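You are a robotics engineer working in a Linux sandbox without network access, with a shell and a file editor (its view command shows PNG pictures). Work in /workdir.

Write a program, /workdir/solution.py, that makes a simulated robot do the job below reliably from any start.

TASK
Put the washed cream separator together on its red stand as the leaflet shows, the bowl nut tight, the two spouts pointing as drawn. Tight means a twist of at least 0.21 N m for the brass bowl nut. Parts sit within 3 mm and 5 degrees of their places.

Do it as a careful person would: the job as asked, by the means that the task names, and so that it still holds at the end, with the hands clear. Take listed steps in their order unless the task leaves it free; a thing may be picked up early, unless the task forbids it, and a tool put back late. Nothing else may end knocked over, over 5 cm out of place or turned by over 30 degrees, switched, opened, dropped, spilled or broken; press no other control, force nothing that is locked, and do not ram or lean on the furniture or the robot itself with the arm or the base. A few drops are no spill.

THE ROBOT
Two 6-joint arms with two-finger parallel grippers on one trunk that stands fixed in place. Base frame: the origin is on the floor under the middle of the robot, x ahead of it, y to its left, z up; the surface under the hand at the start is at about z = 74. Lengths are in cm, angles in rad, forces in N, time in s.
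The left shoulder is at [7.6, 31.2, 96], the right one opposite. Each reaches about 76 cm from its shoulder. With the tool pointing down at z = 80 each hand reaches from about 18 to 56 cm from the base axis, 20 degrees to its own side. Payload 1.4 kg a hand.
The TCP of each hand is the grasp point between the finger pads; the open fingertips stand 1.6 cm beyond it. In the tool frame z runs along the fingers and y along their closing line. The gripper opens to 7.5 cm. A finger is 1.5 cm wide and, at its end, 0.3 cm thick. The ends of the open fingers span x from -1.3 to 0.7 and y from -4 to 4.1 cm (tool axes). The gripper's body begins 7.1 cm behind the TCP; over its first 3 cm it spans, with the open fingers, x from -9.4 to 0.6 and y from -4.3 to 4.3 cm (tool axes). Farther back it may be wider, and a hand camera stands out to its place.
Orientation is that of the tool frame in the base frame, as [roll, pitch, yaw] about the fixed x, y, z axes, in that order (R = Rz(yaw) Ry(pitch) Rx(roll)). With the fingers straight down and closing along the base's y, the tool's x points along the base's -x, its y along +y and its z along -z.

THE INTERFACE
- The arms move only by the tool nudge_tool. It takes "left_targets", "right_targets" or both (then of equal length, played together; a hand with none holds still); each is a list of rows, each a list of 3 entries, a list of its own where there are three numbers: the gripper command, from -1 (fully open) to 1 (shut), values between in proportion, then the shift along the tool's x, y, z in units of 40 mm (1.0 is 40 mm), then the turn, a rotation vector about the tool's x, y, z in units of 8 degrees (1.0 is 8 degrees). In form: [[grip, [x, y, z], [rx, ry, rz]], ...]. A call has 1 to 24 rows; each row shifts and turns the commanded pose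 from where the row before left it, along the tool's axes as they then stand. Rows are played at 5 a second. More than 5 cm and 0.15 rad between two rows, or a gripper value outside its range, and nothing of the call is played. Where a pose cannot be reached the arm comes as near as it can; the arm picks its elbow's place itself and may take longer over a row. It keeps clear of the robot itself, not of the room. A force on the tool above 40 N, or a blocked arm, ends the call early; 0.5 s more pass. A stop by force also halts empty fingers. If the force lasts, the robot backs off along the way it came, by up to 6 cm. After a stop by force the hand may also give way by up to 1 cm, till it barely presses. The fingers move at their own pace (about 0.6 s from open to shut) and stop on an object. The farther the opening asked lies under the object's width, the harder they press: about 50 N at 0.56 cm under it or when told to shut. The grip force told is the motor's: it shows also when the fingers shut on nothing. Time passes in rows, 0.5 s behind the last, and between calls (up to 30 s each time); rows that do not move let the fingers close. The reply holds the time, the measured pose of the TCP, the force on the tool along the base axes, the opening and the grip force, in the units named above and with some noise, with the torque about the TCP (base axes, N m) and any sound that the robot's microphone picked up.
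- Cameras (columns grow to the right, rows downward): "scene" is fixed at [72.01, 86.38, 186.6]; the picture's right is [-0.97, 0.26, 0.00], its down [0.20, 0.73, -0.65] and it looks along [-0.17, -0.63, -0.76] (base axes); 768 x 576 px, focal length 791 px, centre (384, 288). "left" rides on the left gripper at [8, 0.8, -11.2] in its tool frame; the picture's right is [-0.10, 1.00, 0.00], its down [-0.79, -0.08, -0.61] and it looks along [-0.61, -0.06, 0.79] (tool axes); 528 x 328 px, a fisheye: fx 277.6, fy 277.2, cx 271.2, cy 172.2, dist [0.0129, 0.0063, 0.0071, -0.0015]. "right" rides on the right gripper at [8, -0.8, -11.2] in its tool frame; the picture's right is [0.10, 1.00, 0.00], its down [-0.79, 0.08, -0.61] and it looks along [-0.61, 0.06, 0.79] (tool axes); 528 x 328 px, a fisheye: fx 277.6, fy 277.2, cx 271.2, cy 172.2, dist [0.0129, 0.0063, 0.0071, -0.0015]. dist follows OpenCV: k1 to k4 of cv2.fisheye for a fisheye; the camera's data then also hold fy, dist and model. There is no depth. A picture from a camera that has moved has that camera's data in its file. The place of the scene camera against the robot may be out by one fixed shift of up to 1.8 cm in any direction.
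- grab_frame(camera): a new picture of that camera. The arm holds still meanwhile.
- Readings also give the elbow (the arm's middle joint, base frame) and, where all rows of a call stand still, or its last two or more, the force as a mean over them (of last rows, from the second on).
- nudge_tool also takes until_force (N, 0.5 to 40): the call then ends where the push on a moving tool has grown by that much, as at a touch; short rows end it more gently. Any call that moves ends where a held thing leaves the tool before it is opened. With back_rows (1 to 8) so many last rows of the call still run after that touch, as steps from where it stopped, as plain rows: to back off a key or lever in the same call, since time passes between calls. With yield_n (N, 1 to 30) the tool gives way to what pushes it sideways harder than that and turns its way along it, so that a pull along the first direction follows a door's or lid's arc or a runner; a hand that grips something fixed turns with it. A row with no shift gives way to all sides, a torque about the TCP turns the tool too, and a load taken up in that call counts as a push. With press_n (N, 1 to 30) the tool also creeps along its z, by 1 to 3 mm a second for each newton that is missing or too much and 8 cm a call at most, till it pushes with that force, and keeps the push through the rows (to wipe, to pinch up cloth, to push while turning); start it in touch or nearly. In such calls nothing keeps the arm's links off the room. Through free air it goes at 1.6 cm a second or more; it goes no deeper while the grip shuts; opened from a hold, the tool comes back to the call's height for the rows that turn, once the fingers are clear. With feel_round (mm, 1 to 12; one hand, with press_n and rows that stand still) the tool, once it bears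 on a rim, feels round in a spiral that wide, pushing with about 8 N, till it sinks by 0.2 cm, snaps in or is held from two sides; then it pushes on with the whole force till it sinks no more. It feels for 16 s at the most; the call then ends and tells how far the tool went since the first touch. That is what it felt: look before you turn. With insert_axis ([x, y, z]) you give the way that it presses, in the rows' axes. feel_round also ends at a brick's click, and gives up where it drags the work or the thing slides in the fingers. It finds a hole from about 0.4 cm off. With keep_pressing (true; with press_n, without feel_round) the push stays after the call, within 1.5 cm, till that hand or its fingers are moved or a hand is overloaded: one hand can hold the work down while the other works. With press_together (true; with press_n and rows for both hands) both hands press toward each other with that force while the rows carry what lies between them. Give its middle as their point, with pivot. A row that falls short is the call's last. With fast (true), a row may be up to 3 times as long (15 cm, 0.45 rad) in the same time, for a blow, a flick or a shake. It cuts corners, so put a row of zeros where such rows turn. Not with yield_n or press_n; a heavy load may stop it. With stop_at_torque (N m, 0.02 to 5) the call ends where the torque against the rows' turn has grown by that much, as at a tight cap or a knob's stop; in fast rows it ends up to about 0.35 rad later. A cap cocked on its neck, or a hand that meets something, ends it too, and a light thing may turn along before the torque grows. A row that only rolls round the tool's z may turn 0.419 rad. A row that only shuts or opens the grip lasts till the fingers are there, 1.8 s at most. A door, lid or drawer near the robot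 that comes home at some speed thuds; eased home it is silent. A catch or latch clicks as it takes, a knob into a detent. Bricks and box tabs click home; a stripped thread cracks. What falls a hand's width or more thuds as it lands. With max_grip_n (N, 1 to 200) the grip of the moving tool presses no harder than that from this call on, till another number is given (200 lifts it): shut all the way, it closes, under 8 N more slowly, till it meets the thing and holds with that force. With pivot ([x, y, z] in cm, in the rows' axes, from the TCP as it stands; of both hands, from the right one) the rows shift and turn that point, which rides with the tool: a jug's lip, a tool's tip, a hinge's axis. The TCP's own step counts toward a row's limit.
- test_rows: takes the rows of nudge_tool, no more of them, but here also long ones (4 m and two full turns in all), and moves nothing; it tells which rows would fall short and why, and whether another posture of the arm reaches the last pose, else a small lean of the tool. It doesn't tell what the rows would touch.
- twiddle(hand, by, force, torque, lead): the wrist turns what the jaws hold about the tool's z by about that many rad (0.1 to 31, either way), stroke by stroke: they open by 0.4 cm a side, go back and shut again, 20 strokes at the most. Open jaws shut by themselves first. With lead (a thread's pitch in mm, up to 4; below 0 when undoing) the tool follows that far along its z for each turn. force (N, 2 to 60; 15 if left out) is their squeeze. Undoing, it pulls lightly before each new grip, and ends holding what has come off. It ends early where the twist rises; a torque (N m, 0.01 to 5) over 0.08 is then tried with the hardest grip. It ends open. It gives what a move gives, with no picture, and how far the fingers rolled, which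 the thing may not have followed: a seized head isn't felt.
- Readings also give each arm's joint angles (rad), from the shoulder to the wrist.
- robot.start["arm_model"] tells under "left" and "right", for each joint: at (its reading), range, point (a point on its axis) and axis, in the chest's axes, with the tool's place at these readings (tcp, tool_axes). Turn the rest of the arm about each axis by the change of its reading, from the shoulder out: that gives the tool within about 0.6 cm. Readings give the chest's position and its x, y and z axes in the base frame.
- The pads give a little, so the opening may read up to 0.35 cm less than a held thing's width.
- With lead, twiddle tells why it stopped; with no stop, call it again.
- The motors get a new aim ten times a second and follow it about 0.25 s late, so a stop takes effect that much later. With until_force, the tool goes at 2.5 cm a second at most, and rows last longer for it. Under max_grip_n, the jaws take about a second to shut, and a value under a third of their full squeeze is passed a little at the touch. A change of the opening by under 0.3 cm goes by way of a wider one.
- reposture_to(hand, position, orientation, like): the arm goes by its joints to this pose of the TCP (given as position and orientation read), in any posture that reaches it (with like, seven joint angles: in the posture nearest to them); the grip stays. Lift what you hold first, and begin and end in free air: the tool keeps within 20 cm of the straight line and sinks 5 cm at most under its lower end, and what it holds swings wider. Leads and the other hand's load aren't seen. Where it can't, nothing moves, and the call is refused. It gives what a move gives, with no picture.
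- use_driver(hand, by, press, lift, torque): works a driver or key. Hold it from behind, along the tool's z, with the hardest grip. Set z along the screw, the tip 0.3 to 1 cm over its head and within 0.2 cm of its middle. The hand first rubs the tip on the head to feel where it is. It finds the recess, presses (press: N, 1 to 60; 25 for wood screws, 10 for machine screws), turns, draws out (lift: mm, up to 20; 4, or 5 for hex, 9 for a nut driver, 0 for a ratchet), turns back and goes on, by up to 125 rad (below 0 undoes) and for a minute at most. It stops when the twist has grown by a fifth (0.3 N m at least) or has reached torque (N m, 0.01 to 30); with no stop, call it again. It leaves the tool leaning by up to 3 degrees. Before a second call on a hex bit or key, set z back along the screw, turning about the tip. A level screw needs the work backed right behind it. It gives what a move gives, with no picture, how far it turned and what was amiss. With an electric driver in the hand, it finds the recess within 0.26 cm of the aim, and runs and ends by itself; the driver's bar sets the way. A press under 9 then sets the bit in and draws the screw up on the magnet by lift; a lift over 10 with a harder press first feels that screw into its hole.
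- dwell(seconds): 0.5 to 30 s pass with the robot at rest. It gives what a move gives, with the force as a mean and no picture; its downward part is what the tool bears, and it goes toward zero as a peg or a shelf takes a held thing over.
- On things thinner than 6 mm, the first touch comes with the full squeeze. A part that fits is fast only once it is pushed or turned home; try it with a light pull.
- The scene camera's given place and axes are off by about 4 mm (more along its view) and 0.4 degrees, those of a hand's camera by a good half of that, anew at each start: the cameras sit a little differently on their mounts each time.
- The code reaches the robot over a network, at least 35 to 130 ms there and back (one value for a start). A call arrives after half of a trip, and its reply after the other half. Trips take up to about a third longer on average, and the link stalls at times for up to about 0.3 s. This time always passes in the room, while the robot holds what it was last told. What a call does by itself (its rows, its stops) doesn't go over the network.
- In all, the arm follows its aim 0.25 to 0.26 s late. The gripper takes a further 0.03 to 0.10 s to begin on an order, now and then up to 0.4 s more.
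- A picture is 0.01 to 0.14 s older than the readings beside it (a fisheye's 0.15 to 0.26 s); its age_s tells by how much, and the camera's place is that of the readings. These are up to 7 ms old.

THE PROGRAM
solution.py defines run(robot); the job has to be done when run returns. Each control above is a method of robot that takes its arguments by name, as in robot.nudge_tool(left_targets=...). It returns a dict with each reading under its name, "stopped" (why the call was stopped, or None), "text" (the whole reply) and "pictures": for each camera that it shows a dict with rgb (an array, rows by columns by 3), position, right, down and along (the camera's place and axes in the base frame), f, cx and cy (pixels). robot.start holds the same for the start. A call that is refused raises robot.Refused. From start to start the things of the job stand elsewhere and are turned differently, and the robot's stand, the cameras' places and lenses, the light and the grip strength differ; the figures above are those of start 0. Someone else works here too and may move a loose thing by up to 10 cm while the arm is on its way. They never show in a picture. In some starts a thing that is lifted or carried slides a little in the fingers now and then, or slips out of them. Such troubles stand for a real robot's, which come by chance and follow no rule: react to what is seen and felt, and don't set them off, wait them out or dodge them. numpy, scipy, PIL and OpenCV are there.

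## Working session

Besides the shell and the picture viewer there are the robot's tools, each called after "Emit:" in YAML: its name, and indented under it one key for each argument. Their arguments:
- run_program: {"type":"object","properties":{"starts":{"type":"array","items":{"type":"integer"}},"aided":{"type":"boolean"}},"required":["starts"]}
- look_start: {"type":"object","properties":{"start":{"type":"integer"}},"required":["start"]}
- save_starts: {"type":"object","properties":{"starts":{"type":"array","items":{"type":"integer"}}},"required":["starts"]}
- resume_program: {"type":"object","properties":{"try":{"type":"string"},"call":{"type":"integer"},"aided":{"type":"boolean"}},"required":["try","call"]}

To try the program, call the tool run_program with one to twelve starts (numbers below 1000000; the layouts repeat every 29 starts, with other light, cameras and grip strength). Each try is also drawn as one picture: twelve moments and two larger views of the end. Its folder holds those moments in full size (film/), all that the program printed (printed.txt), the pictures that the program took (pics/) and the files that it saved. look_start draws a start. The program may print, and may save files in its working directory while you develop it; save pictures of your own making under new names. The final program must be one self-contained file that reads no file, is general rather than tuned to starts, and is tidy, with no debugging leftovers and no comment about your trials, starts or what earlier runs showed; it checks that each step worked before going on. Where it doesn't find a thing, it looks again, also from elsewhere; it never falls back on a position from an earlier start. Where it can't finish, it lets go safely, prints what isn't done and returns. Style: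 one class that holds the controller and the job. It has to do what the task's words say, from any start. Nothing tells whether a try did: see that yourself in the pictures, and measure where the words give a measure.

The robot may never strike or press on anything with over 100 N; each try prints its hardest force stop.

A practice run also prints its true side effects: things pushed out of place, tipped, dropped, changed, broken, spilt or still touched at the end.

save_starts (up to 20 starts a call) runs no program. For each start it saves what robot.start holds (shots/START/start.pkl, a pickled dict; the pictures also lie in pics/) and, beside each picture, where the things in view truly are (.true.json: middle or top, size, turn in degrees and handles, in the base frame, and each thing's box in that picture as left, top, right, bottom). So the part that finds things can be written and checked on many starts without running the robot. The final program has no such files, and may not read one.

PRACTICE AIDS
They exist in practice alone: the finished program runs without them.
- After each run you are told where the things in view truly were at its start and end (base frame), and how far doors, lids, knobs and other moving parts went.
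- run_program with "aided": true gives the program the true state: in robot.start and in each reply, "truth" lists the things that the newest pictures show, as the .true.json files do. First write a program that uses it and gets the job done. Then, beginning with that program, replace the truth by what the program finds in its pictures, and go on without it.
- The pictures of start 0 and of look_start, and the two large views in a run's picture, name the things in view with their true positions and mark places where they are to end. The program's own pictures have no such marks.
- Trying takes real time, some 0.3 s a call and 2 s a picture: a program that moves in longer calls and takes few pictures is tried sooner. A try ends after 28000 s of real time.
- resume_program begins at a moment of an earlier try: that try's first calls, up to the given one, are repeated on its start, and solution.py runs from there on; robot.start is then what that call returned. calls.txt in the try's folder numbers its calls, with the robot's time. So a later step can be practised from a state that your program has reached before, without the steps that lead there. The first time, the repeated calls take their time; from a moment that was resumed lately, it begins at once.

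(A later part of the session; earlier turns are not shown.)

```bash
cd /workdir; cat src/b_vision.py
```

```text
# ---------------------------------------------------------------- shapes

def turned(*profile):
    """A solid of revolution; its (radius, height) profile runs out along the foot, up and in again."""
    profile = np.array(profile, float)
    sides = np.roll(profile, -1, 0) - profile
    bends = np.abs(wrap(azimuth(sides) - azimuth(np.roll(sides, 1, 0))))
    rims = np.flatnonzero((bends > 26 * DEG) & (profile[:, 0] > 0.25))
    filled = np.zeros((int(20 * profile[:, 1].max()) + 320, int(20 * profile[:, 0].max()) + 160), np.uint8)
    cv2.fillPoly(filled, [np.int32(np.round(20 * profile + [0, 160]))], 1)
    gaps = (cv2.distanceTransform(1 - filled, cv2.DIST_L2, 0) - cv2.distanceTransform(filled, cv2.DIST_L2, 0)) / 20
    return Record(profile=profile, sides=sides, rims=rims, radius=profile[:, 0].max(), height=profile[:, 1].max(),
                  gaps=gaps)


def gap_to(shape, points):
    """How far points in a solid's frame are from it, up to 8 cm."""
    column = np.minimum(20 * np.hypot(points[..., 0], points[..., 1]) + 0.5, shape.gaps.shape[1] - 1)
    return shape.gaps[np.clip(20 * points[..., 2] + 160.5, 0, len(shape.gaps) - 1).astype(int), column.astype(int)]


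SHAPES = {
    "stand": turned((0, 0), (7, 0), (7, .6), (6.6, .6), (6, 6.2), (5.92, 6.55), (5.72, 6.82), (5.4, 6.97), (5.1, 7),
                    (4.6, 7), (4.6, 7.6), (4.1, 7.6), (4.1, 7), (1.4, 7), (1.4, 7.8), (.33, 7.8), (.33, 8.5),
                    (.24, 8.72), (0, 8.8)),
    "base": turned((0, 0), (3.5, 0), (3.5, .8), (2.8, .8), (2.8, 1.15), (.6, 1.15), (.6, 8.26), (.42, 8.8),
                   (.31, 8.8), (.31, 7), (0, 7)),
    "ring": turned((2.88, 0), (3.3, 0), (3.3, .5), (2.88, .5)),
    "holder": turned((0, 0), (2.7, 0), (1.44, 1.8), (.89, 1.8), (.88, 4.3), (.8, 4.6), (.63, 4.6), (.63, 1), (0, 1)),
    "silver disc": turned((0, 0), (2.7, 0), (1.44, 1.8), (.94, 1.8), (.94, .2), (0, .2)),
    "brass disc": turned((0, 0), (2.7, 0), (1.44, 1.8), (1.24, 1.8), (1.24, 2.8), (.94, 2.8), (.94, .2), (0, .2)),
    "hood": turned((0, 0), (3.2, 0), (3.2, 2.8), (1.69, 5.25), (1.69, 6), (.6, 6), (.6, 4), (0, 4)),
    "nut": turned((.62, 0), (1.42, 0), (1.42, 1.3), (.62, 1.3)),
    "white spout": turned((4.7, 0), (5, 0), (5, 4.55), (5.8, 4.55), (5.8, 6.6), (5.5, 6.6), (5.5, 4.8), (4.2, 4.8),
                          (4.2, 5.45), (3.9, 5.5), (3.9, 4.5), (4.7, 4.5)),
    "yellow spout": turned((2.6, 0), (5.2, 0), (5.2, .62), (5.8, .62), (5.8, 4), (5.5, 4), (5.5, .92), (2.9, .92),
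                           (2.9, 1.5), (2.6, 1.5)),
    "chamber": turned((0, 0), (5.2, 0), (5.2, .62), (5.8, .62), (5.8, 3.6), (5.5, 3.6), (5.5, 1.04), (3.1, 1.04),
                      (3.1, 1.68), (2.8, 1.62), (2.8, 1.04), (0, 1.04)),
    "float": turned((0, 0), (2.4, 0), (2.6, .4), (2.6, 2), (0, 2)),
    "tank": turned((0, 0), (5.2, 0), (5.2, .6), (5.7, .6), (7.35, 2.58), (7.52, 3), (8.55, 8.39), (8.26, 8.5),
                   (7.24, 3.07), (7.07, 2.69), (5.44, 1.05), (1.1, 1.05), (1.1, 2), (.67, 2), (.67, .9), (0, .9)),
    "plug": turned((0, 0), (.55, 0), (.55, 7.6), (1.08, 7.6), (1.08, 9.5), (0, 9.5)),
}

# What some parts lie on when they are laid out: a peg of the drying board, its socket, or two rails.
PEG = turned((0, 0), (4.6, 0), (4.6, 1.3), (1.1, 1.3), (1.1, 4.3), (.7, 4.3), (.7, 5.2), (0, 5.2))
RESTS = {"silver disc": PEG, "brass disc": PEG,
         "plug": turned((0, 0), (4.6, 0), (4.6, 1.3), (1.05, 1.3), (1.05, 4.1), (0, 4.1)),
         "ring": turned((0, 0), (4.5, 0), (4.5, 1.1), (0, 1.1))}

# A spout's pipe: points along its axis, and its radius.
PIPES = {"white spout": (np.linspace((6.4, 0, 5.55), (11.2, 0, 4.95), 12), 0.78),
         "yellow spout": (np.linspace((6.4, 0, 2.15), (11.2, 0, 1.5), 12), 0.7)}

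# The ranges of redness, blueness and lightness against the table.
COLOURS = {
    "grey": ((.09, .19), (.07, .24), (-.8, 2)), "brass": ((.22, .52), (-1.6, -.35), (-1.2, 2)),
    "blue": ((-.8, -.12), (.35, 1), (-1.2, 1)), "orange": ((.6, 1.3), (-1, -.2), (-.8, 1)),
    "red": ((.45, 1.6), (0, .45), (-1.8, .3)), "black": ((0, .3), (-.02, .4), (-3, -.55)),
    "white": ((.08, .2), (0, .24), (-.15, 2)), "table": ((-.02, .02), (-.03, .03), (-.6, .4)),
}
LOOKS = {kind: Record(colour=colour, foot=foot) for kind, colour, foot in (
    ("stand", "red", 0), ("chamber", "blue", 0), ("yellow spout", "brass", 0), ("tank", "grey", 0),
    ("white spout", "grey", 0), ("float", "orange", 0), ("brass disc", "brass", 2.8), ("base", "grey", 0),
    ("hood", "grey", 0), ("silver disc", "grey", 2.8), ("holder", "grey", 0), ("ring", "black", 1.4),
    ("plug", "black", 1.7), ("nut", "brass", 0))}

# One finger as (x, outward from its pad, z) in tool axes: the lines that its camera sees, and its bulk.
FINGER_LINES = (np.array([(-3.18, 0, -2.2), (-2.02, 0, -.3), (-.32, 0, 1.65)]),
                np.array([(.6, .31, .98), (.65, .49, -.3), (.7, .68, -1.5), (.75, 1.39, -3.3), (.8, 1.95, -4.8)]))
FINGER_FACES = ConvexHull([(.7, -.1, 1.75), (-.45, -.1, 1.75), (.7, .4, 1.75), (-2.2, -.1, -.2), (-6, -.1, -5),
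                           (.9, -.1, -5), (.9, 2.2, -5), (-3, 2.2, -5)]).equations
PALM_FACES = ConvexHull([(x, y, z) for x in (-9.4, 1.2) for y in (-6.5, 6.5) for z in (-8, -4.6)]).equations


def behind_turned(shape, points, eye):
    """Whether the solid stands between each point and the eye, all in its own frame."""
    length = np.linalg.norm(eye - points, axis=1, keepdims=True)
    way = (eye - points) / length
    rise = np.where(np.abs(shape.sides[:, 1]) < 1e-3, 1e-3, shape.sides[:, 1])
    slope = shape.sides[:, 0] / rise
    radius, growth = shape.profile[:, 0] + slope * (points[:, 2:] - shape.profile[:, 1]), slope * way[:, 2:]
    a = (way[:, :2] ** 2).sum(1, keepdims=True) - growth ** 2 + 1e-12
    b = (points[:, :2] * way[:, :2]).sum(1, keepdims=True) - radius * growth
    square = b * b - a * ((points[:, :2] ** 2).sum(1, keepdims=True) - radius ** 2)
    t = (np.array([-1, 1])[:, None, None] * np.sqrt(np.maximum(square, 0)) - b) / a
    share = (points[:, 2:] + t * way[:, 2:] - shape.profile[:, 1]) / rise
    return ((square > 0) & (t > 0.06) & (t < length) & (share >= 0) & (share <= 1)).any((0, 2))


def behind_convex(faces, points, eye):
    start = points @ faces[:, :3].T + faces[:, 3]
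    end = faces[:, :3] @ eye + faces[:, 3]
    crossing = start / np.where(np.abs(start - end) < 1e-9, 1e-9, start - end)
    enter = np.where(start > end, crossing, 0).max(1)
    leave = np.where(start > end, 1, crossing).min(1)
    return np.maximum(enter, 0) < np.minimum(leave, 1)


def behind_gripper(width, points, eye):
    """Whether palm or fingers hide points given in tool axes."""
    hidden = behind_convex(PALM_FACES, points, eye)
    for mirror in np.array([(1, 1, 1), (1, -1, 1)]):
        pad = np.array([0, width / 2, 0])
        hidden |= behind_convex(FINGER_FACES, points * mirror - pad, eye * mirror - pad)
    return hidden


def turned_outline(shape, eye, spacing):
    """Points along the rims and silhouette that the eye sees, with their directions, in the solid's frame."""
    points, directions, facing = [], [], azimuth(eye)
    for radius, height in shape.profile[shape.rims]:
        count = max(8, int(2 * np.pi * radius / spacing))
        angles = facing + np.arange(count) * 2 * np.pi / count
        points.append(radius * heading(angles) + height * UP)
        directions.append(heading(angles + np.pi / 2))
    for (radius, height), (widening, rise) in zip(shape.profile, shape.sides):
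        if rise < 0.25 or radius == 0:
            continue
        cosine = (radius + widening / rise * (eye[2] - height)) / (np.hypot(eye[0], eye[1]) + 1e-6)
        if abs(cosine) < 1:
            count = max(1, int(np.hypot(widening, rise) / spacing))
            shares = (np.arange(count)[:, None] + 0.5) / count
            for out in heading(facing + np.array([-1, 1]) * np.arccos(cosine)):
                points.append((radius + shares * widening) * out + (height + shares * rise) * UP)
                directions.append(np.tile(unit(widening * out + rise * UP), (count, 1)))
    points, directions = np.vstack(points), np.vstack(directions)
    seen = ~behind_turned(shape, points + 0.02 * unit(points * [1, 1, 0]) * (directions[:, 2:] != 0), eye)
    return points[seen], directions[seen]


def mark_outline(kind, eyes):
    """The mark that shows which way a thing faces: the stand's label or a spout's pipe, both along its x.

    For each eye, gives its outline with directions, points on it and points beside it, in the thing's frame.
    """
    if kind == "stand":
        def on_side(angles, heights):
            return (6.75 - 0.107 * heights)[:, None] * heading(angles * DEG) + heights[:, None] * UP
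        ends, heights = np.repeat([-1.0, 1.0], 12), np.tile(np.linspace(3.3, 5, 12), 2)
        mark = [on_side(33.5 * ends, heights), np.tile(UP, (24, 1)), on_side(ends * np.tile([31, 29, 15], 8), heights),
                on_side(ends * np.tile([36, 38, 42], 8), heights)]
        return np.broadcast_to(np.array(mark)[:, None], (4, len(eyes), 24, 3))
    axis, radius = PIPES[kind]
    axis, along = np.vstack([axis, axis]), unit(axis[-1] - axis[0])
    aside = radius * unit(np.cross(along, eyes[:, None] - axis)) * np.repeat([-1, 1], 12)[:, None]
    return np.array([axis + aside, along + 0 * aside, axis + 0.5 * aside, axis + 1.6 * aside])


def finger_outline(width):
    points, directions = [], []
    for line in FINGER_LINES:
        for start, end in zip(line, line[1:]):
            count = int(np.linalg.norm(end - start) / 0.15)
            shares = (np.arange(count)[:, None] + 0.5) / count
            for mirror in np.array([(1, 1, 1), (1, -1, 1)]):
                points.append((start + shares * (end - start) + [0, width / 2, 0]) * mirror)
                directions.append(np.tile(unit(end - start) * mirror, (count, 1)))
    return np.vstack(points), np.vstack(directions)


# ---------------------------------------------------------------- pictures

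def picture_pose(picture):
    axes = np.array([picture["right"], picture["down"], picture["along"]]).T
    return pose(picture["position"], Rotation.from_matrix(axes).as_matrix())


def make_view(picture):
    """A picture with its lens, its tones evened out, and its edge strength in eight directions."""
    tones = np.sqrt(picture["rgb"].astype(np.float32) + 4)
    tones *= 10 / np.median(tones)
    soft = cv2.GaussianBlur(tones, (0, 0), 1.0)
    dx, dy = cv2.Sobel(soft, cv2.CV_32F, 1, 0) / 8, cv2.Sobel(soft, cv2.CV_32F, 0, 1) / 8
    slopes = np.array([np.linalg.norm(dx * np.cos(a) + dy * np.sin(a), axis=2) for a in np.arange(8) * np.pi / 8])
    edges = np.maximum(slopes - np.roll(slopes, 4, 0), 0)
    return Record(rgb=picture["rgb"], tones=cv2.GaussianBlur(tones, (0, 0), 0.6), edges=edges / (edges + 0.2),
                  size=np.array(tones.shape[1::-1]), focal=np.array([picture["f"], picture.get("fy", picture["f"])]),
                  centre=np.array([picture["cx"], picture["cy"]]) - 0.5, fisheye=picture.get("dist"),
                  given=picture_pose(picture), pose=picture_pose(picture), colours={}, fits={}, found={})


def seen(view, thing):
    """True if the view showed the thing, False if it was missing there, None if it was out of sight."""
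    return view.found.get(thing.slot.start)


def project(view, points):
    local = (points - view.pose[:3, 3]) @ view.pose[:3, :3]
    if view.fisheye is None:
        return local[..., :2] / np.maximum(local[..., 2:], 1e-3) * view.focal + view.centre
    off_axis = np.hypot(local[..., 0], local[..., 1]) + 1e-9
    angle = np.arctan2(off_axis, local[..., 2])
    bent = angle * np.polyval([*view.fisheye[::-1], 1], angle ** 2)
    return local[..., :2] * (bent / off_axis)[..., None] * view.focal + view.centre


def in_picture(view, pixels, border=4):
    return ((pixels > border) & (pixels < view.size - 1 - border)).all(-1)


def sample(image, pixels):
    """The image between its pixels; pixels is a table of (column, row)."""
    return cv2.remap(image, pixels.astype(np.float32), None, cv2.INTER_LINEAR, borderMode=cv2.BORDER_REPLICATE)


def edge_strength(view, pixels, normals):
    direction = np.round(azimuth(normals) * 8 / np.pi).astype(int) % 8
    pixels = np.clip(np.round(pixels).astype(int), 0, view.size - 1)
    return view.edges[direction, pixels[..., 1], pixels[..., 0]]


def outline_in(view, points, directions):
    """Where an outline falls in the picture, its normals there, and how its pixels follow a shift."""
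    pixels = project(view, points)
    flow = np.stack([project(view, points + 0.01 * axis) - pixels for axis in np.eye(3)], -1) / 0.01
    along = unit(np.einsum("nij,nj->ni", flow, directions))
    return pixels, along[:, ::-1] * [-1, 1], flow


def nearest_edges(view, pixels, normals, width):
    """How far along each normal the likeliest edge lies, and how clear it is (0 to 1)."""
    offsets = np.arange(-width - 1, width + 1.01, 0.5)
    line = pixels[:, None] + normals[:, None] * offsets[:, None]
    along = (normals[:, ::-1] * [-1, 1])[:, None]
    tones = sum(sample(view.tones, line + k * along) for k in (-1, 0, 1)) / 3
    slope = np.linalg.norm(tones[:, 2:] - tones[:, :-2], axis=2)
    left, middle, right, offsets = slope[:, :-2], slope[:, 1:-1], slope[:, 2:], offsets[2:-2]
    merit = ((middle >= right) & (middle > left)) * middle / (middle + 0.4) * np.exp(-1.4 * (offsets / width) ** 2)
    best = np.arange(len(pixels)), merit.argmax(1)
    left, middle, right, found = left[best], middle[best], right[best], merit[best] > 0
    distance = offsets[best[1]] + 0.25 * (left - right) / np.minimum(left - 2 * middle + right, -1e-6)
    return distance * found, found * middle ** 2 / (middle ** 2 + 0.09)


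def body_flow(view, points, directions, origin):
    """An outline's pixels and normals, and how they follow a shift of the body and a turn about its origin."""
    pixels, normals, flow = outline_in(view, points, directions)
    flow = np.concatenate([flow, np.cross((points - origin)[:, None], flow)], -1)
    return pixels, normals, flow, np.einsum("ni,nij->nj", normals, flow)


def best_step(view, points, directions, origin, spread):
    """The step within the given covariance that lays an outline best onto the picture's edges."""
    thin = slice(None, None, max(1, len(points) // 100))
    pixels, normals, flow, slopes = body_flow(view, points[thin], directions[thin], origin)
    root = np.linalg.cholesky(spread)
    gains, axes = np.linalg.eigh(root.T @ slopes.T @ slopes @ root / len(slopes))
    counts = np.minimum(2.5 * np.sqrt(np.maximum(gains[2:], 0)), (2, 5, 14, 20)).astype(int)
    grid = np.stack(np.meshgrid(*[np.arange(-n, n + 1) * 3 / (n + 0.5) for n in counts]), -1).reshape(-1, 4)
    grid = grid[(grid ** 2).sum(1) < 10]
    steps = grid @ (root @ axes[:, 2:]).T
    moved = pixels + (steps @ flow.reshape(-1, 6).T).reshape(len(steps), -1, 2)
    return steps[np.argmax(60 * edge_strength(view, moved, normals).mean(1) - 0.5 * (grid ** 2).sum(1))]


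def fit_outline(view, trace, start, spread):
    """Fits a body's pose to the picture, from a guess and its covariance; None if too little shows.

    trace(pose) gives the body's visible outline. The score is the share of it that lies on edges.
    """
    points, directions = trace(start)
    if len(points) < 16:
        return None
    stiffness = np.linalg.inv(spread)
    step = best_step(view, points, directions, start[:3, 3], spread)
    for width in (4, 4, 3, 2.5, 2, 1.5):
        found = stepped(start, step)
        points, directions = trace(found)
        if len(points) < 16:
            return None
        pixels, normals, _, slopes = body_flow(view, points, directions, found[:3, 3])
        distance, clarity = nearest_edges(view, pixels, normals, width)
        weights = clarity / (1 + (distance / (0.3 * width)) ** 2) / (0.15 + len(points) / 400)
        covariance = np.linalg.inv(stiffness + slopes.T @ (slopes * weights[:, None]))
        step = step + covariance @ (slopes.T @ (weights * distance) - stiffness @ step)
    score = np.mean(edge_strength(view, pixels, normals) * np.exp(-0.5 * (distance / 0.8) ** 2) * (clarity > 0))
    return Record(pose=stepped(start, step), step=step, covariance=covariance, score=score, points=len(points),
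                  surprise=step @ stiffness @ step)


def tints(view):
    """Redness, blueness and lightness of each pixel against those of the green table."""
    logs = np.log(cv2.GaussianBlur(view.rgb.astype(np.float32), (0, 0), 0.8) + 6)
    values = np.stack([logs[..., 0] - logs[..., 1], logs[..., 2] - logs[..., 1], logs[..., 1]], -1)
    pixels = project(view, np.mgrid[25:70, -45:45, TABLE:TABLE + 1].reshape(3, -1).T)
    table = sample(values, pixels[None])[0][in_picture(view, pixels)]
    green = table[(table[:, 0] < -0.02) & (table[:, 1] < -0.05)]
    if len(green) < 50:
        return values - np.float32([-0.14, -0.22, np.median(values[..., 2])])
    alike = np.linalg.norm((green[:, None] - green[::10]) * [1, 1, 0.15], axis=2) < 0.05
    return values - np.median(green[alike[:, alike.sum(0).argmax()]], 0)


def colour_map(view, colour):
    """How well each pixel fits the colour, from 0 to 1."""
    if not view.colours:
        view.tints = tints(view)
    if colour not in view.colours:
        low, high = np.float32(COLOURS[colour]).T
        beyond = np.maximum(np.maximum(low - view.tints, view.tints - high), 0) / np.float32([0.05, 0.05, 0.2])
        view.colours[colour] = np.exp(-0.5 * (beyond ** 2).sum(-1))
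    return view.colours[colour]


def surface_points(shape, count):
    """Points spread evenly over a solid."""
    areas = np.r_[0, np.cumsum(np.linalg.norm(shape.sides, axis=1) * (shape.profile + shape.sides / 2)[:, 0])]
    marks = np.interp((np.arange(count) + 0.5) / count, areas / areas[-1], np.arange(len(areas)))
    radius, height = (shape.profile[marks.astype(int)] + (marks % 1)[:, None] * shape.sides[marks.astype(int)]).T
    return radius[:, None] * heading(2.4 * np.arange(count)) + height[:, None] * UP


def outer_points(kind):
    """Points over a part, its rims and its pipe."""
    shape = SHAPES[kind]
    rims = [radius * heading(np.arange(12) * np.pi / 6) + height * UP
            for radius, height in shape.profile[[1, shape.profile[:, 0].argmax()]]]
    return np.vstack([surface_points(shape, 30), *rims, *PIPES.get(kind, ())[:1]])


def colour_share(view, colours, places, points):
    return np.concatenate([sample(colours, project(view, part[:, None] + points)).mean(1)
                           for part in np.array_split(places, len(places) // 9999 + 1)])


def likeness(view, colours, shape, places):
    """How much the picture looks like this solid standing at each of these neighbouring places."""
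    eye = view.pose[:3, 3] - places.mean(0)
    inside, right, turns = 0.95 * surface_points(shape, 40), unit(np.cross(UP, eye)), np.arange(6)[:, None, None]
    beside = (inside + 0.7 * (np.cos(turns) * right + np.sin(turns) * np.cross(unit(eye), right))).reshape(-1, 3)
    beside = np.vstack([beside[~behind_turned(shape, 2 * beside - eye, eye)], (shape.radius + 1) * right])
    beside = beside[::max(1, len(beside) // 24)]
    points, directions = turned_outline(shape, eye, max(0.2, shape.radius / 5))
    normals = outline_in(view, points + places.mean(0), directions)[1]
    pixels = project(view, places[:, None] + points)
    edges = (edge_strength(view, pixels, normals) * in_picture(view, pixels)).mean(1)
    return edges + 0.4 * (colour_share(view, colours, places, inside) - colour_share(view, colours, places, beside))


def likely_places(view, kind, foot, is_free):
    """The free places within reach where the picture looks like a thing of this kind, the likeliest first."""
    shape, colours = SHAPES[kind], colour_map(view, LOOKS[kind].colour)
    grid = np.mgrid[10:92:0.9, -100:85:0.9, :1].reshape(3, -1).T + (TABLE + foot) * UP
    grid = grid[(np.hypot(grid[:, 0] - 6, np.abs(grid[:, 1]) - 30) < 86) & is_free(grid)
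                & in_picture(view, project(view, grid + shape.height / 2 * UP))
                & (np.linalg.norm(grid - view.pose[:3, 3], axis=1) < view.focal[0] / 3.9)]
    if not len(grid):
        return []
    inside = colour_share(view, colours, grid, 0.8 * surface_points(shape, 16))
    around = colour_share(view, colours, grid, (shape.radius + 1.5) * heading(np.arange(12) * np.pi / 6))
    grid = grid[(inside > 0.3) & (around < inside + 0.1) & (around < 0.8)]
    blocks, fine = (grid[:, :2] // 4.5) @ [100, 1], np.mgrid[-0.3:0.4:0.3, -0.3:0.4:0.3, :1].reshape(3, -1).T
    found = []
    for block in np.unique(blocks):
        places = (grid[blocks == block, None] + fine).reshape(-1, 3)
        merits = likeness(view, colours, shape, places)
        found.append(Record(merit=merits.max(), place=places[merits.argmax()]))
    return sorted(found, key=lambda find: -find.merit)
```

```bash
cd /workdir; cat src/c_filter.py
```

```text
# ---------------------------------------------------------------- the parts and how they go together

def grip(width, opening, floor, band, force, wall=0.0, slant=0.0, dislike=0.0):
    """A way to hold a part: across its middle, or by its wall at the given radius.

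    The fingertips end floor above the part's foot, and the pads bear band above them.
    """
    return Record(width=width, opening=opening, floor=floor, band=band, force=force, wall=wall, slant=slant,
                  dislike=dislike)


GRIPS = {
    "base": (grip(1.2, 4, 2.2, 1.4, 30), grip(1.2, 4, 5.6, 1.4, 30)),
    "ring": (grip(6.6, 7.5, -.05, .35, 12),),
    "holder": (grip(1.78, 4.5, 2.1, 1.1, 20),),
    "silver disc": (grip(5.35, 7, -.5, .6, 12),),
    "brass disc": (grip(5.35, 7, -.5, .6, 12),),
    "hood": (grip(6.4, 7.5, .8, 1, 25), grip(3.38, 5.5, 5.2, .45, 25, dislike=0.3)),
    "nut": (grip(2.9, 4.4, .25, .6, 20),),
    "white spout": (grip(.32, 1.5, 5.1, .9, 200, wall=5.64),),
    "yellow spout": (grip(.32, 2, 1.9, 1.2, 200, wall=5.64),),
    "chamber": (grip(.32, 2, 1.7, 1.1, 200, wall=5.64),),
    "float": (grip(5.2, 6.6, .85, .65, 15),),
    "tank": (grip(.25, 2.2, 6.2, 1.3, 200, wall=8.25, slant=10.5 * DEG),),
    "plug": (grip(2.16, 4, 7.7, 1, 25),),
}
FLANGE_GRIP = grip(7.0, 7.5, .05, 1.1, 30)
NUT_HOME, NUT_TWIST = 15.1, 0.35


def fitting(kind, onto, gates, seat, drop=0.0, turn=None):
    """One step of the leaflet. Heights are those of the part's foot over the table.

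    At each gate the part begins to pass something; it is let go drop above its seat.
    turn is the direction of its pipe, counted from that of the stand's label.
    """
    return Record(kind=kind, onto=onto, gates=gates, seat=seat, drop=drop, turn=turn)


LEAFLET = (
    fitting("base", "stand", (8.8,), 7.8),
    fitting("ring", "base", (16.6, 9.0), 8.6, drop=0.2),
    fitting("holder", "base", (16.6, 14.8), 9.0),
    *(fitting("silver disc", "base", (16.6, 14.8, 11.9), 9.0 + 0.385 * n, drop=0.5) for n in range(1, 7)),
    fitting("brass disc", "base", (16.6, 14.8), 11.7, drop=0.5),
    fitting("hood", "base", (16.6, 11.8), 9.1),
    fitting("nut", "base", (16.6,), 16.0),
    fitting("white spout", "stand", (16.6, 7.6), 7.0, turn=-90 * DEG),
    fitting("yellow spout", "white spout", (16.6, 13.6), 13.0, turn=90 * DEG),
    fitting("chamber", "yellow spout", (17.0,), 16.4),
    fitting("float", "chamber", (20.0, 18.1), 17.4),
    fitting("tank", "chamber", (20.0,), 19.4),
    fitting("plug", "tank", (27.9, 21.4), 20.4),
)
NEEDED = Counter(["stand"] + [step.kind for step in LEAFLET])
TILTS = np.r_[0:45:5, 45:78:2.5] * DEG
BEARINGS = np.arange(36) * 10 * DEG
LOOKOUTS = (((0, 22, 24), (-35, 18, 30), (0, 3, 30), (40, 18, 30)), ((15, 30, 12), (-20, 25, 15), (55, 20, 20)))


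def grip_poses(way, short=0.0):
    """The tool in a part's frame for each tilt (and side of a wall), stopping short of its middle by so much."""
    depth = np.maximum((way.band - 0.5 * np.sin(TILTS)) / (np.cos(TILTS) + 0.45 * np.sin(TILTS)), 0.15)
    pad = np.stack([-0.45 * depth, 0 * depth, 1.6 - depth], -1)
    rise = depth * np.cos(TILTS) + (0.5 + 0.45 * depth) * np.sin(TILTS)
    aside = np.sqrt(max(way.wall ** 2 - short ** 2, 0))
    return np.concatenate([pose([-short, side * aside, way.floor] + rise[:, None] * UP,
                                spin([-side * way.slant, 0, 0]) @ tool_axes(0, TILTS)) @ pose(-pad)
                           for side in ((-1, 1) if way.wall else (0,))])


def lift_for(thing, way):
    """How far the hand rises for its fingers to clear a thing, or for the thing to clear its rest."""
    rest = RESTS[thing.kind].height - LOOKS[thing.kind].foot if thing.resting else 0
    return max(thing.shape.height - way.floor, rest) + 1


class Mishap(Exception):
    """A step went wrong and has to be tried again."""


class Unfinished(Exception):
    """The job cannot be finished."""


# ---------------------------------------------------------------- the robot and its job

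# The filter's state: for each arm its joint errors, the tilt of its root, the error of its camera's
# mount, a slack that changes from place to place, and how far a held part has slid in its fingers;
# then the fixed camera's error; then the places of the things.
ARM_SPREAD = np.r_[[1.0 * DEG] * 3, [3 * DEG] * 3, 0, .003, .003, .012, .012, 0, [2.0] * 3, [.4 * DEG] * 3,
                   [.25] * 3, [.3 * DEG] * 3, [.08] * 3, [.13 * DEG] * 3, [0] * 6]
SHIFT, ROOT, MOUNT, SLACK, SLIDE = slice(12, 15), slice(15, 18), slice(18, 24), slice(24, 30), slice(30, 36)
STATE = {"left": slice(0, 36), "right": slice(36, 72), "scene": slice(72, 78)}
SLIDE_SPREAD = np.array([0.2, 0.12, 0.2, 2 * DEG, 4 * DEG, 2 * DEG])
SCENE_SPREAD = np.r_[[1.0] * 3, [.45 * DEG] * 3]


class Assembler:
    """Finds the parts, moves the arms and puts the separator together."""

    def __init__(self, robot):
        self.robot = robot
        self.readings = robot.start
        self.state = np.zeros(STATE["scene"].stop)
        self.spread = np.diag(np.r_[ARM_SPREAD, ARM_SPREAD, SCENE_SPREAD] ** 2)
        self.things = []
        self.rests = []
        self.bare_table = np.zeros(len(SPOTS), bool)
        self.arms = {}
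        for hand in HANDS:
            reading = self.reading(hand)
            mount = inverse(reading) @ picture_pose(robot.start["pictures"][hand])
            self.arms[hand] = Record(aim=reading, lead=np.zeros(6), grip=-1.0, mount=mount, looked_from=reading,
                                     held=None, grasp=None, way=None)
            # However the joints are off, the fingertips lie close to where they are read.
            nudged = self.tool(hand, errors=1e-4 * np.eye(len(ARM_SPREAD)))
            slopes = np.zeros((3, len(self.state)))
            slopes[:, STATE[hand]] = step_between(reading, nudged)[:, :3].T / 1e-4
            doubt = slopes @ self.spread @ slopes.T + 0.7 ** 2 * np.eye(3)
            self.spread -= self.spread @ slopes.T @ np.linalg.solve(doubt, slopes @ self.spread)

    # ------------------------------------------------------------ where things are

    def reading(self, hand):
        axes = Rotation.from_euler("xyz", self.readings[hand + "_orientation"]).as_matrix()
        return pose(self.readings[hand + "_position"], axes)

    def width(self, hand):
        return self.readings[hand + "_width"]

    def tool(self, hand, reading=None, errors=None):
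        """Where the tool truly is when it reads so."""
        reading = self.reading(hand) if reading is None else reading
        errors = self.state[STATE[hand]] if errors is None else errors
        joints = joints_for(hand, reading)[0]
        bent = arm_chain(hand, joints + joint_errors(hand, joints, errors))[0]
        root = pose(arm_base(hand), spin(errors[..., ROOT])) @ pose(-arm_base(hand))
        return stepped(root @ bent, errors[..., SLACK])

    def joints(self, hand, tool, rounds=12):
        """The joint readings that truly bring the tool to this pose, and the spare reach."""
        errors = self.state[STATE[hand]]
        tool = pose(arm_base(hand), spin(-errors[ROOT])) @ pose(-arm_base(hand)) @ stepped(tool, -errors[SLACK])
        true, spare = joints_for(hand, tool)
        joints, shifted_spare = joints_for(hand, pose(-errors[SHIFT]) @ tool)
        joints = joints - errors[:6]
        for _ in range(rounds):
            joints[..., 2] = np.maximum(joints[..., 2], 0.2)
            joints += 0.7 * (true - joints - joint_errors(hand, joints, errors))
        return joints, np.minimum(spare, 2 * shifted_spare - spare)

    def camera_pose(self, view, errors=None):
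        errors = self.state[STATE[view.camera]] if errors is None else errors
        if view.camera == "scene":
            return stepped(view.given, errors)
        mount = self.arms[view.camera].mount
        return self.tool(view.camera, view.given @ inverse(mount), errors) @ stepped(mount, errors[..., MOUNT])

    def named(self, kind):
        return [thing for thing in self.things if thing.kind == kind]

    def holder(self, thing):
        return next((hand for hand in HANDS if self.arms[hand].held is thing), None)

    def standing(self):
        return [thing for thing in self.things if not self.holder(thing)]

    def place(self, thing):
        return self.state[thing.slot]

    def hold(self, hand, errors=None):
        """The pose of the held part in the tool's frame."""
        errors = self.state[STATE[hand]] if errors is None else errors
        return stepped(np.eye(4), errors[..., SLIDE]) @ self.arms[hand].grasp

    def thing_pose(self, thing):
        """The pose of a thing's foot; its x runs toward its label or pipe."""
        hand = self.holder(thing)
        return self.tool(hand) @ self.hold(hand) if hand else pose(self.place(thing), spin(thing.yaw * UP))

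    def fade(self, hand, part, kept, spread):
        """Keeps only this share of what is known about a part of an arm's state, and adds this doubt."""
        slot = np.arange(len(self.state))[STATE[hand]][part]
        self.state[slot] *= kept
        self.spread[slot] *= kept
        self.spread[:, slot] *= kept
        self.spread[slot, slot] += spread ** 2

    def add_thing(self, kind, place, spread):
        size = len(self.state)
        thing = Record(kind=kind, slot=slice(size, size + 3), shape=SHAPES[kind], yaw=0.0, yaw_doubt=np.pi,
                       fitted=False, resting=kind in RESTS and place[2] > TABLE + 1)
        self.state, self.spread = np.pad(self.state, (0, 3)), np.pad(self.spread, (0, 3))
        self.things.append(thing)
        self.set_place(thing, place, spread)
        return thing

    def forget(self, thing):
        self.things = [other for other in self.things if other is not thing]

    def set_place(self, thing, place, spread, carrier=None):
        """Starts a thing's place anew; standing on a carrier, it shares the doubt about that one's place."""
        self.state[thing.slot] = place
        self.spread[thing.slot] = self.spread[carrier.slot] if carrier else 0
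        self.spread[:, thing.slot] = self.spread[:, carrier.slot] if carrier else 0
        self.spread[thing.slot, thing.slot] += np.diag(np.square(spread))

    def all_rests(self):
        """The shapes and places of the pegs and rails, whether their parts are still on them or not."""
        return self.rests + [(RESTS[t.kind], np.r_[self.place(t)[:2], TABLE]) for t in self.things if t.resting]

    # ------------------------------------------------------------ learning from pictures

    def behind_arms(self, view, points):
        """Which points are out of the picture, or behind an arm."""
        eye = view.pose[:3, 3]
        hidden = ~in_picture(view, project(view, points))
        lengths = np.linalg.norm(points - eye, axis=1, keepdims=True)
        for hand, (tool, width) in view.hands.items():
            if hand == view.camera:
                to_tool = inverse(tool)
                hidden |= behind_gripper(width, transform(to_tool, points), transform(to_tool, eye)[0])
            else:
                centres, radii = view.spheres[hand]
                along = (points - eye) / lengths @ (centres - eye).T
                aside = ((centres - eye) ** 2).sum(1) - along ** 2
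                hidden |= ((aside < (radii + 0.3) ** 2) & (along > 0) & (along < lengths)).any(1)
        return hidden

    def hidden(self, view, points, but):
        """Which points are out of sight, not counting what this thing hides."""
        eye = view.pose[:3, 3]
        hidden, rays = self.behind_arms(view, points), unit(points - eye)
        for other in self.things:
            if other is not but:
                frame = self.thing_pose(other)
                middle = transform(frame, other.shape.height / 2 * UP)[0] - eye
                size = np.hypot(other.shape.radius, other.shape.height / 2)
                near = ~hidden & (middle @ middle - (rays @ middle) ** 2 < size ** 2)
                if near.any():
                    back = inverse(frame)
                    hidden[near] = behind_turned(other.shape, transform(back, points[near]), transform(back, eye)[0])
        return hidden

    def tracer(self, view, thing):
        """A function that gives the visible outline of this thing at a pose."""
        def trace(frame):
            eye = transform(inverse(frame), view.pose[:3, 3])[0]
            points, directions = turned_outline(thing.shape, eye, 3 * np.linalg.norm(eye) / view.focal[0])
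            points, directions = transform(frame, points), directions @ frame[:3, :3].T
            seen = ~self.hidden(view, points, thing) & ((points[:, 2] > TABLE + 4.2) | (thing.kind != "plug"))
            return points[seen], directions[seen]
        return trace

    def absorb(self, view, fit, slopes, spread):
        """Updates the filter from a fit whose guess depended on the state by slopes and had this covariance."""
        gain = self.spread @ slopes.T @ np.linalg.inv(spread)
        self.state = self.state + gain @ fit.step
        self.spread = self.spread - gain @ (spread - fit.covariance) @ gain.T
        self.locate(view)

    def locate(self, view):
        """Sets where the camera and the arms were when the picture was taken."""
        view.pose = self.camera_pose(view)
        view.hands = {hand: (self.tool(hand, reading), width) for hand, (reading, width) in view.readings.items()}
        view.spheres = {hand: arm_spheres(hand, *view.hands[hand])[:2] for hand in HANDS}

    def camera_slopes(self, view, point):
        """How a body at this point seems to shift and turn in the view as the state changes."""
        errors = self.state[STATE[view.camera]]
        moves = step_between(view.pose, self.camera_pose(view, errors + 1e-4 * np.eye(len(errors)))) / 1e-4
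        moves[:, :3] += np.cross(moves[:, 3:], point - view.pose[:3, 3])
        slopes = np.zeros((6, len(self.state)))
        slopes[:, STATE[view.camera]] = -moves.T
        return slopes

    def measure(self, view, thing):
        """Fits a thing's outline near where it is believed to be; None if too little shows or is known."""
        frame, hand = self.thing_pose(thing), self.holder(thing)
        slopes = self.camera_slopes(view, frame[:3, 3])
        if hand:
            errors = self.state[STATE[hand]] + 1e-4 * np.eye(len(ARM_SPREAD))
            nudged = self.tool(hand, errors=errors) @ self.hold(hand, errors)
            slopes[:, STATE[hand]] += step_between(frame, nudged).T / 1e-4
        else:
            slopes[:3, thing.slot] = np.eye(3)
        away = frame[:3, 3] - view.pose[:3, 3]
        depth = 0.01 * away @ away / view.focal[0] / np.sqrt(thing.shape.radius) + 0.002
        noise = np.diag(np.r_[[0.015 + 0.2 * np.linalg.norm(away) / view.focal[0]] * 3, [0.5 * DEG] * 3] ** 2)
        noise[:3, :3] += np.outer(unit(away), unit(away)) * (4 * depth) ** 2
        spread = slopes @ self.spread @ slopes.T + noise
        across = np.cross(np.eye(3), unit(away))
        doubt = np.sqrt(np.linalg.eigvalsh(across @ spread[:3, :3] @ across.T)[-1])
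        if doubt > 0.5 * thing.shape.radius + 0.3 and thing.kind != "stand" and hand != view.camera:
            return None
        fit = fit_outline(view, self.tracer(view, thing), frame, spread)
        if fit is None or fit.points < 30 + 30 * min(doubt, 2):
            return None
        fit.slopes, fit.prior, fit.good = slopes, spread, fit.score > 0.28 + 0.05 * min(doubt, 1) and fit.surprise < 25
        return fit

    def sight(self, view, thing):
        """Looks for a thing where it is believed to be; True if it is there, None if out of sight."""
        fit = view.fits[thing.slot.start] = self.measure(view, thing)
        if fit and fit.good:
            self.absorb(view, fit, fit.slopes, fit.prior)
        return fit and bool(fit.good)

    def sight_mark(self, view, thing):
        """Measures which way a thing's label or pipe points; True if it shows."""
        frame, eye = self.thing_pose(thing), view.pose[:3, 3]

        def marks(frames):
            eyes = transform(inverse(frames), eye)[:, 0]
            mark = mark_outline(thing.kind, eyes)
            points, _, on, beside = transform(frames, mark)
            hidden = behind_turned(thing.shape, mark[0].reshape(-1, 3), np.repeat(eyes, mark.shape[2], 0))
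            shown = ~(hidden | self.hidden(view, points.reshape(-1, 3), thing)).reshape(len(frames), -1)
            return points, mark[1] @ np.swapaxes(frames[:, :3, :3], 1, 2), on, beside, shown

        def trace(frame):
            points, directions, _, _, shown = marks(frame[None])
            return points[shown], directions[shown]

        turns = wrap(np.arange(240) * 1.5 * DEG)
        frames = frame @ pose(axes=spin(turns[:, None] * UP))
        points, directions, on, beside, shown = marks(frames)
        pixels, normals, _ = outline_in(view, points.reshape(-1, 3), directions.reshape(-1, 3))
        colours = colour_map(view, "brass" if thing.kind == "yellow spout" else "white")
        merits = (edge_strength(view, pixels, normals).reshape(shown.shape)
                  + 0.6 * (sample(colours, project(view, on)) - sample(colours, project(view, beside))))
        merits = (merits * shown).mean(1)
        expected = np.abs(turns) < 3 * thing.yaw_doubt + 4 * DEG
        if shown[0].mean() > 0.7 and merits.max() > merits[expected].max() + 0.25:
            thing.yaw_doubt, expected = np.pi, True
        best = np.argmax(merits * expected)
        spread = np.diag(np.r_[[0.04] * 3, 0.4 * DEG, 0.4 * DEG, 3 * DEG] ** 2)
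        fit = merits[best] > 0.6 and fit_outline(view, trace, frames[best], spread)
        if not fit or fit.score < 0.35:
            return False
        turn, doubt = wrap(azimuth(fit.pose[:3, 0]) - azimuth(frame[:3, 0])), fit.covariance[5, 5] + (0.6 * DEG) ** 2
        gain = thing.yaw_doubt ** 2 / (thing.yaw_doubt ** 2 + doubt)
        thing.yaw, thing.yaw_doubt = thing.yaw + gain * turn, max(np.sqrt(gain * doubt), 0.5 * DEG)
        if self.holder(thing):
            self.arms[self.holder(thing)].grasp @= pose(axes=spin(gain * turn * UP))
        return True

    def sight_held(self, view):
        """Measures how the held part lies in the fingers, even if it has slid or swung; True if it is seen there."""
        hand, held = view.camera, self.arms[view.camera].held
        state, spread, best = self.state, self.spread, Record(merit=0, fit=None, state=self.state, spread=self.spread)
        guesses = [(0, 0, 0.5)] + [(sink, swing, 2) for swing in (0, -16, 16, -34, 34) for sink in (0, 1, 2)]
        for sink, swing, looseness in guesses:
            self.state, self.spread = state.copy(), spread.copy()
            self.state[STATE[hand]][SLIDE] += np.r_[-sink * self.tool(hand)[2, :3], 0, swing * DEG, 0]
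            self.fade(hand, SLIDE, 1, looseness * SLIDE_SPREAD)
            fit = self.measure(view, held)
            merit = (fit.score - 0.2 - 0.04 * looseness) * np.sqrt(fit.points) if fit and fit.good else 0
            if merit > best.merit:
                best = Record(merit=merit, fit=fit, state=self.state, spread=self.spread)
            if merit and fit.score > 0.45 + 0.05 * looseness:
                break
        self.state, self.spread, view.fits[held.slot.start] = best.state, best.spread, best.fit
        if best.fit:
            self.absorb(view, best.fit, best.fit.slopes, best.fit.prior)
        return bool(best.fit)

    def find_fingers(self, view):
        """Learns from the fingers in the picture how the camera sits on its hand."""
        hand = view.camera
        tool = self.tool(hand)
        points, directions = finger_outline(self.width(hand))
        slopes = self.camera_slopes(view, tool[:3, 3])
        slopes[:, :STATE[hand].start + MOUNT.start] = slopes[:, STATE[hand].start + MOUNT.stop:] = 0
        spread = slopes @ self.spread @ slopes.T + np.diag(np.r_[[0.02] * 3, [0.3 * DEG] * 3] ** 2)
        fit = fit_outline(view, lambda frame: (transform(frame, points), directions @ frame[:3, :3].T), tool, spread)
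        if fit.score > 0.3:
            self.absorb(view, fit, slopes, spread)

    def take_view(self, camera, picture=None):
        """Takes a picture; an arm's slack is the less known the farther it has moved."""
        view = make_view(picture or self.robot.grab_frame(camera=camera)["pictures"][camera])
        view.camera = camera
        view.readings = {hand: (self.reading(hand), self.width(hand)) for hand in HANDS}
        if camera in HANDS:
            arm = self.arms[camera]
            moved = step_between(arm.looked_from, self.reading(camera))
            arm.looked_from = self.reading(camera)
            kept = np.exp(-np.linalg.norm(moved[:3]) / 25 - np.linalg.norm(moved[3:]) - 0.02)
            self.fade(camera, SLACK, kept, np.sqrt(1 - kept ** 2) * ARM_SPREAD[SLACK])
        self.locate(view)
        return view

    def examine(self, view, things):
        """Measures the places of these things, and again if that has shifted the camera far."""
        spread = self.spread
        for _ in range(3):
            self.spread = spread
            self.locate(view)
            before = view.pose
            for thing in sorted(things, key=lambda t: (t.kind != "stand", -t.shape.radius)):
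                if np.linalg.norm(self.thing_pose(thing)[:3, 3] - view.pose[:3, 3]) < view.focal[0] / 3.6:
                    view.found[thing.slot.start] = self.sight(view, thing)
            if np.linalg.norm(step_between(before, view.pose)[3:]) < 1.2 * DEG:
                break
        for thing in things:
            if seen(view, thing) and thing.kind in ("stand", *PIPES):
                self.sight_mark(view, thing)

    def look(self, camera):
        """Takes a picture and learns from it where arm, held part and the things in view are."""
        view = self.take_view(camera)
        held = self.arms[camera].held if camera in HANDS else None
        if held:
            view.found[held.slot.start] = self.sight_held(view)
        elif camera in HANDS and self.width(camera) > 7.3:
            self.find_fingers(view)
        self.examine(view, [thing for thing in self.things if thing is not held])
        if held and held.kind in PIPES and seen(view, held):
            self.sight_mark(view, held)
        return view
```

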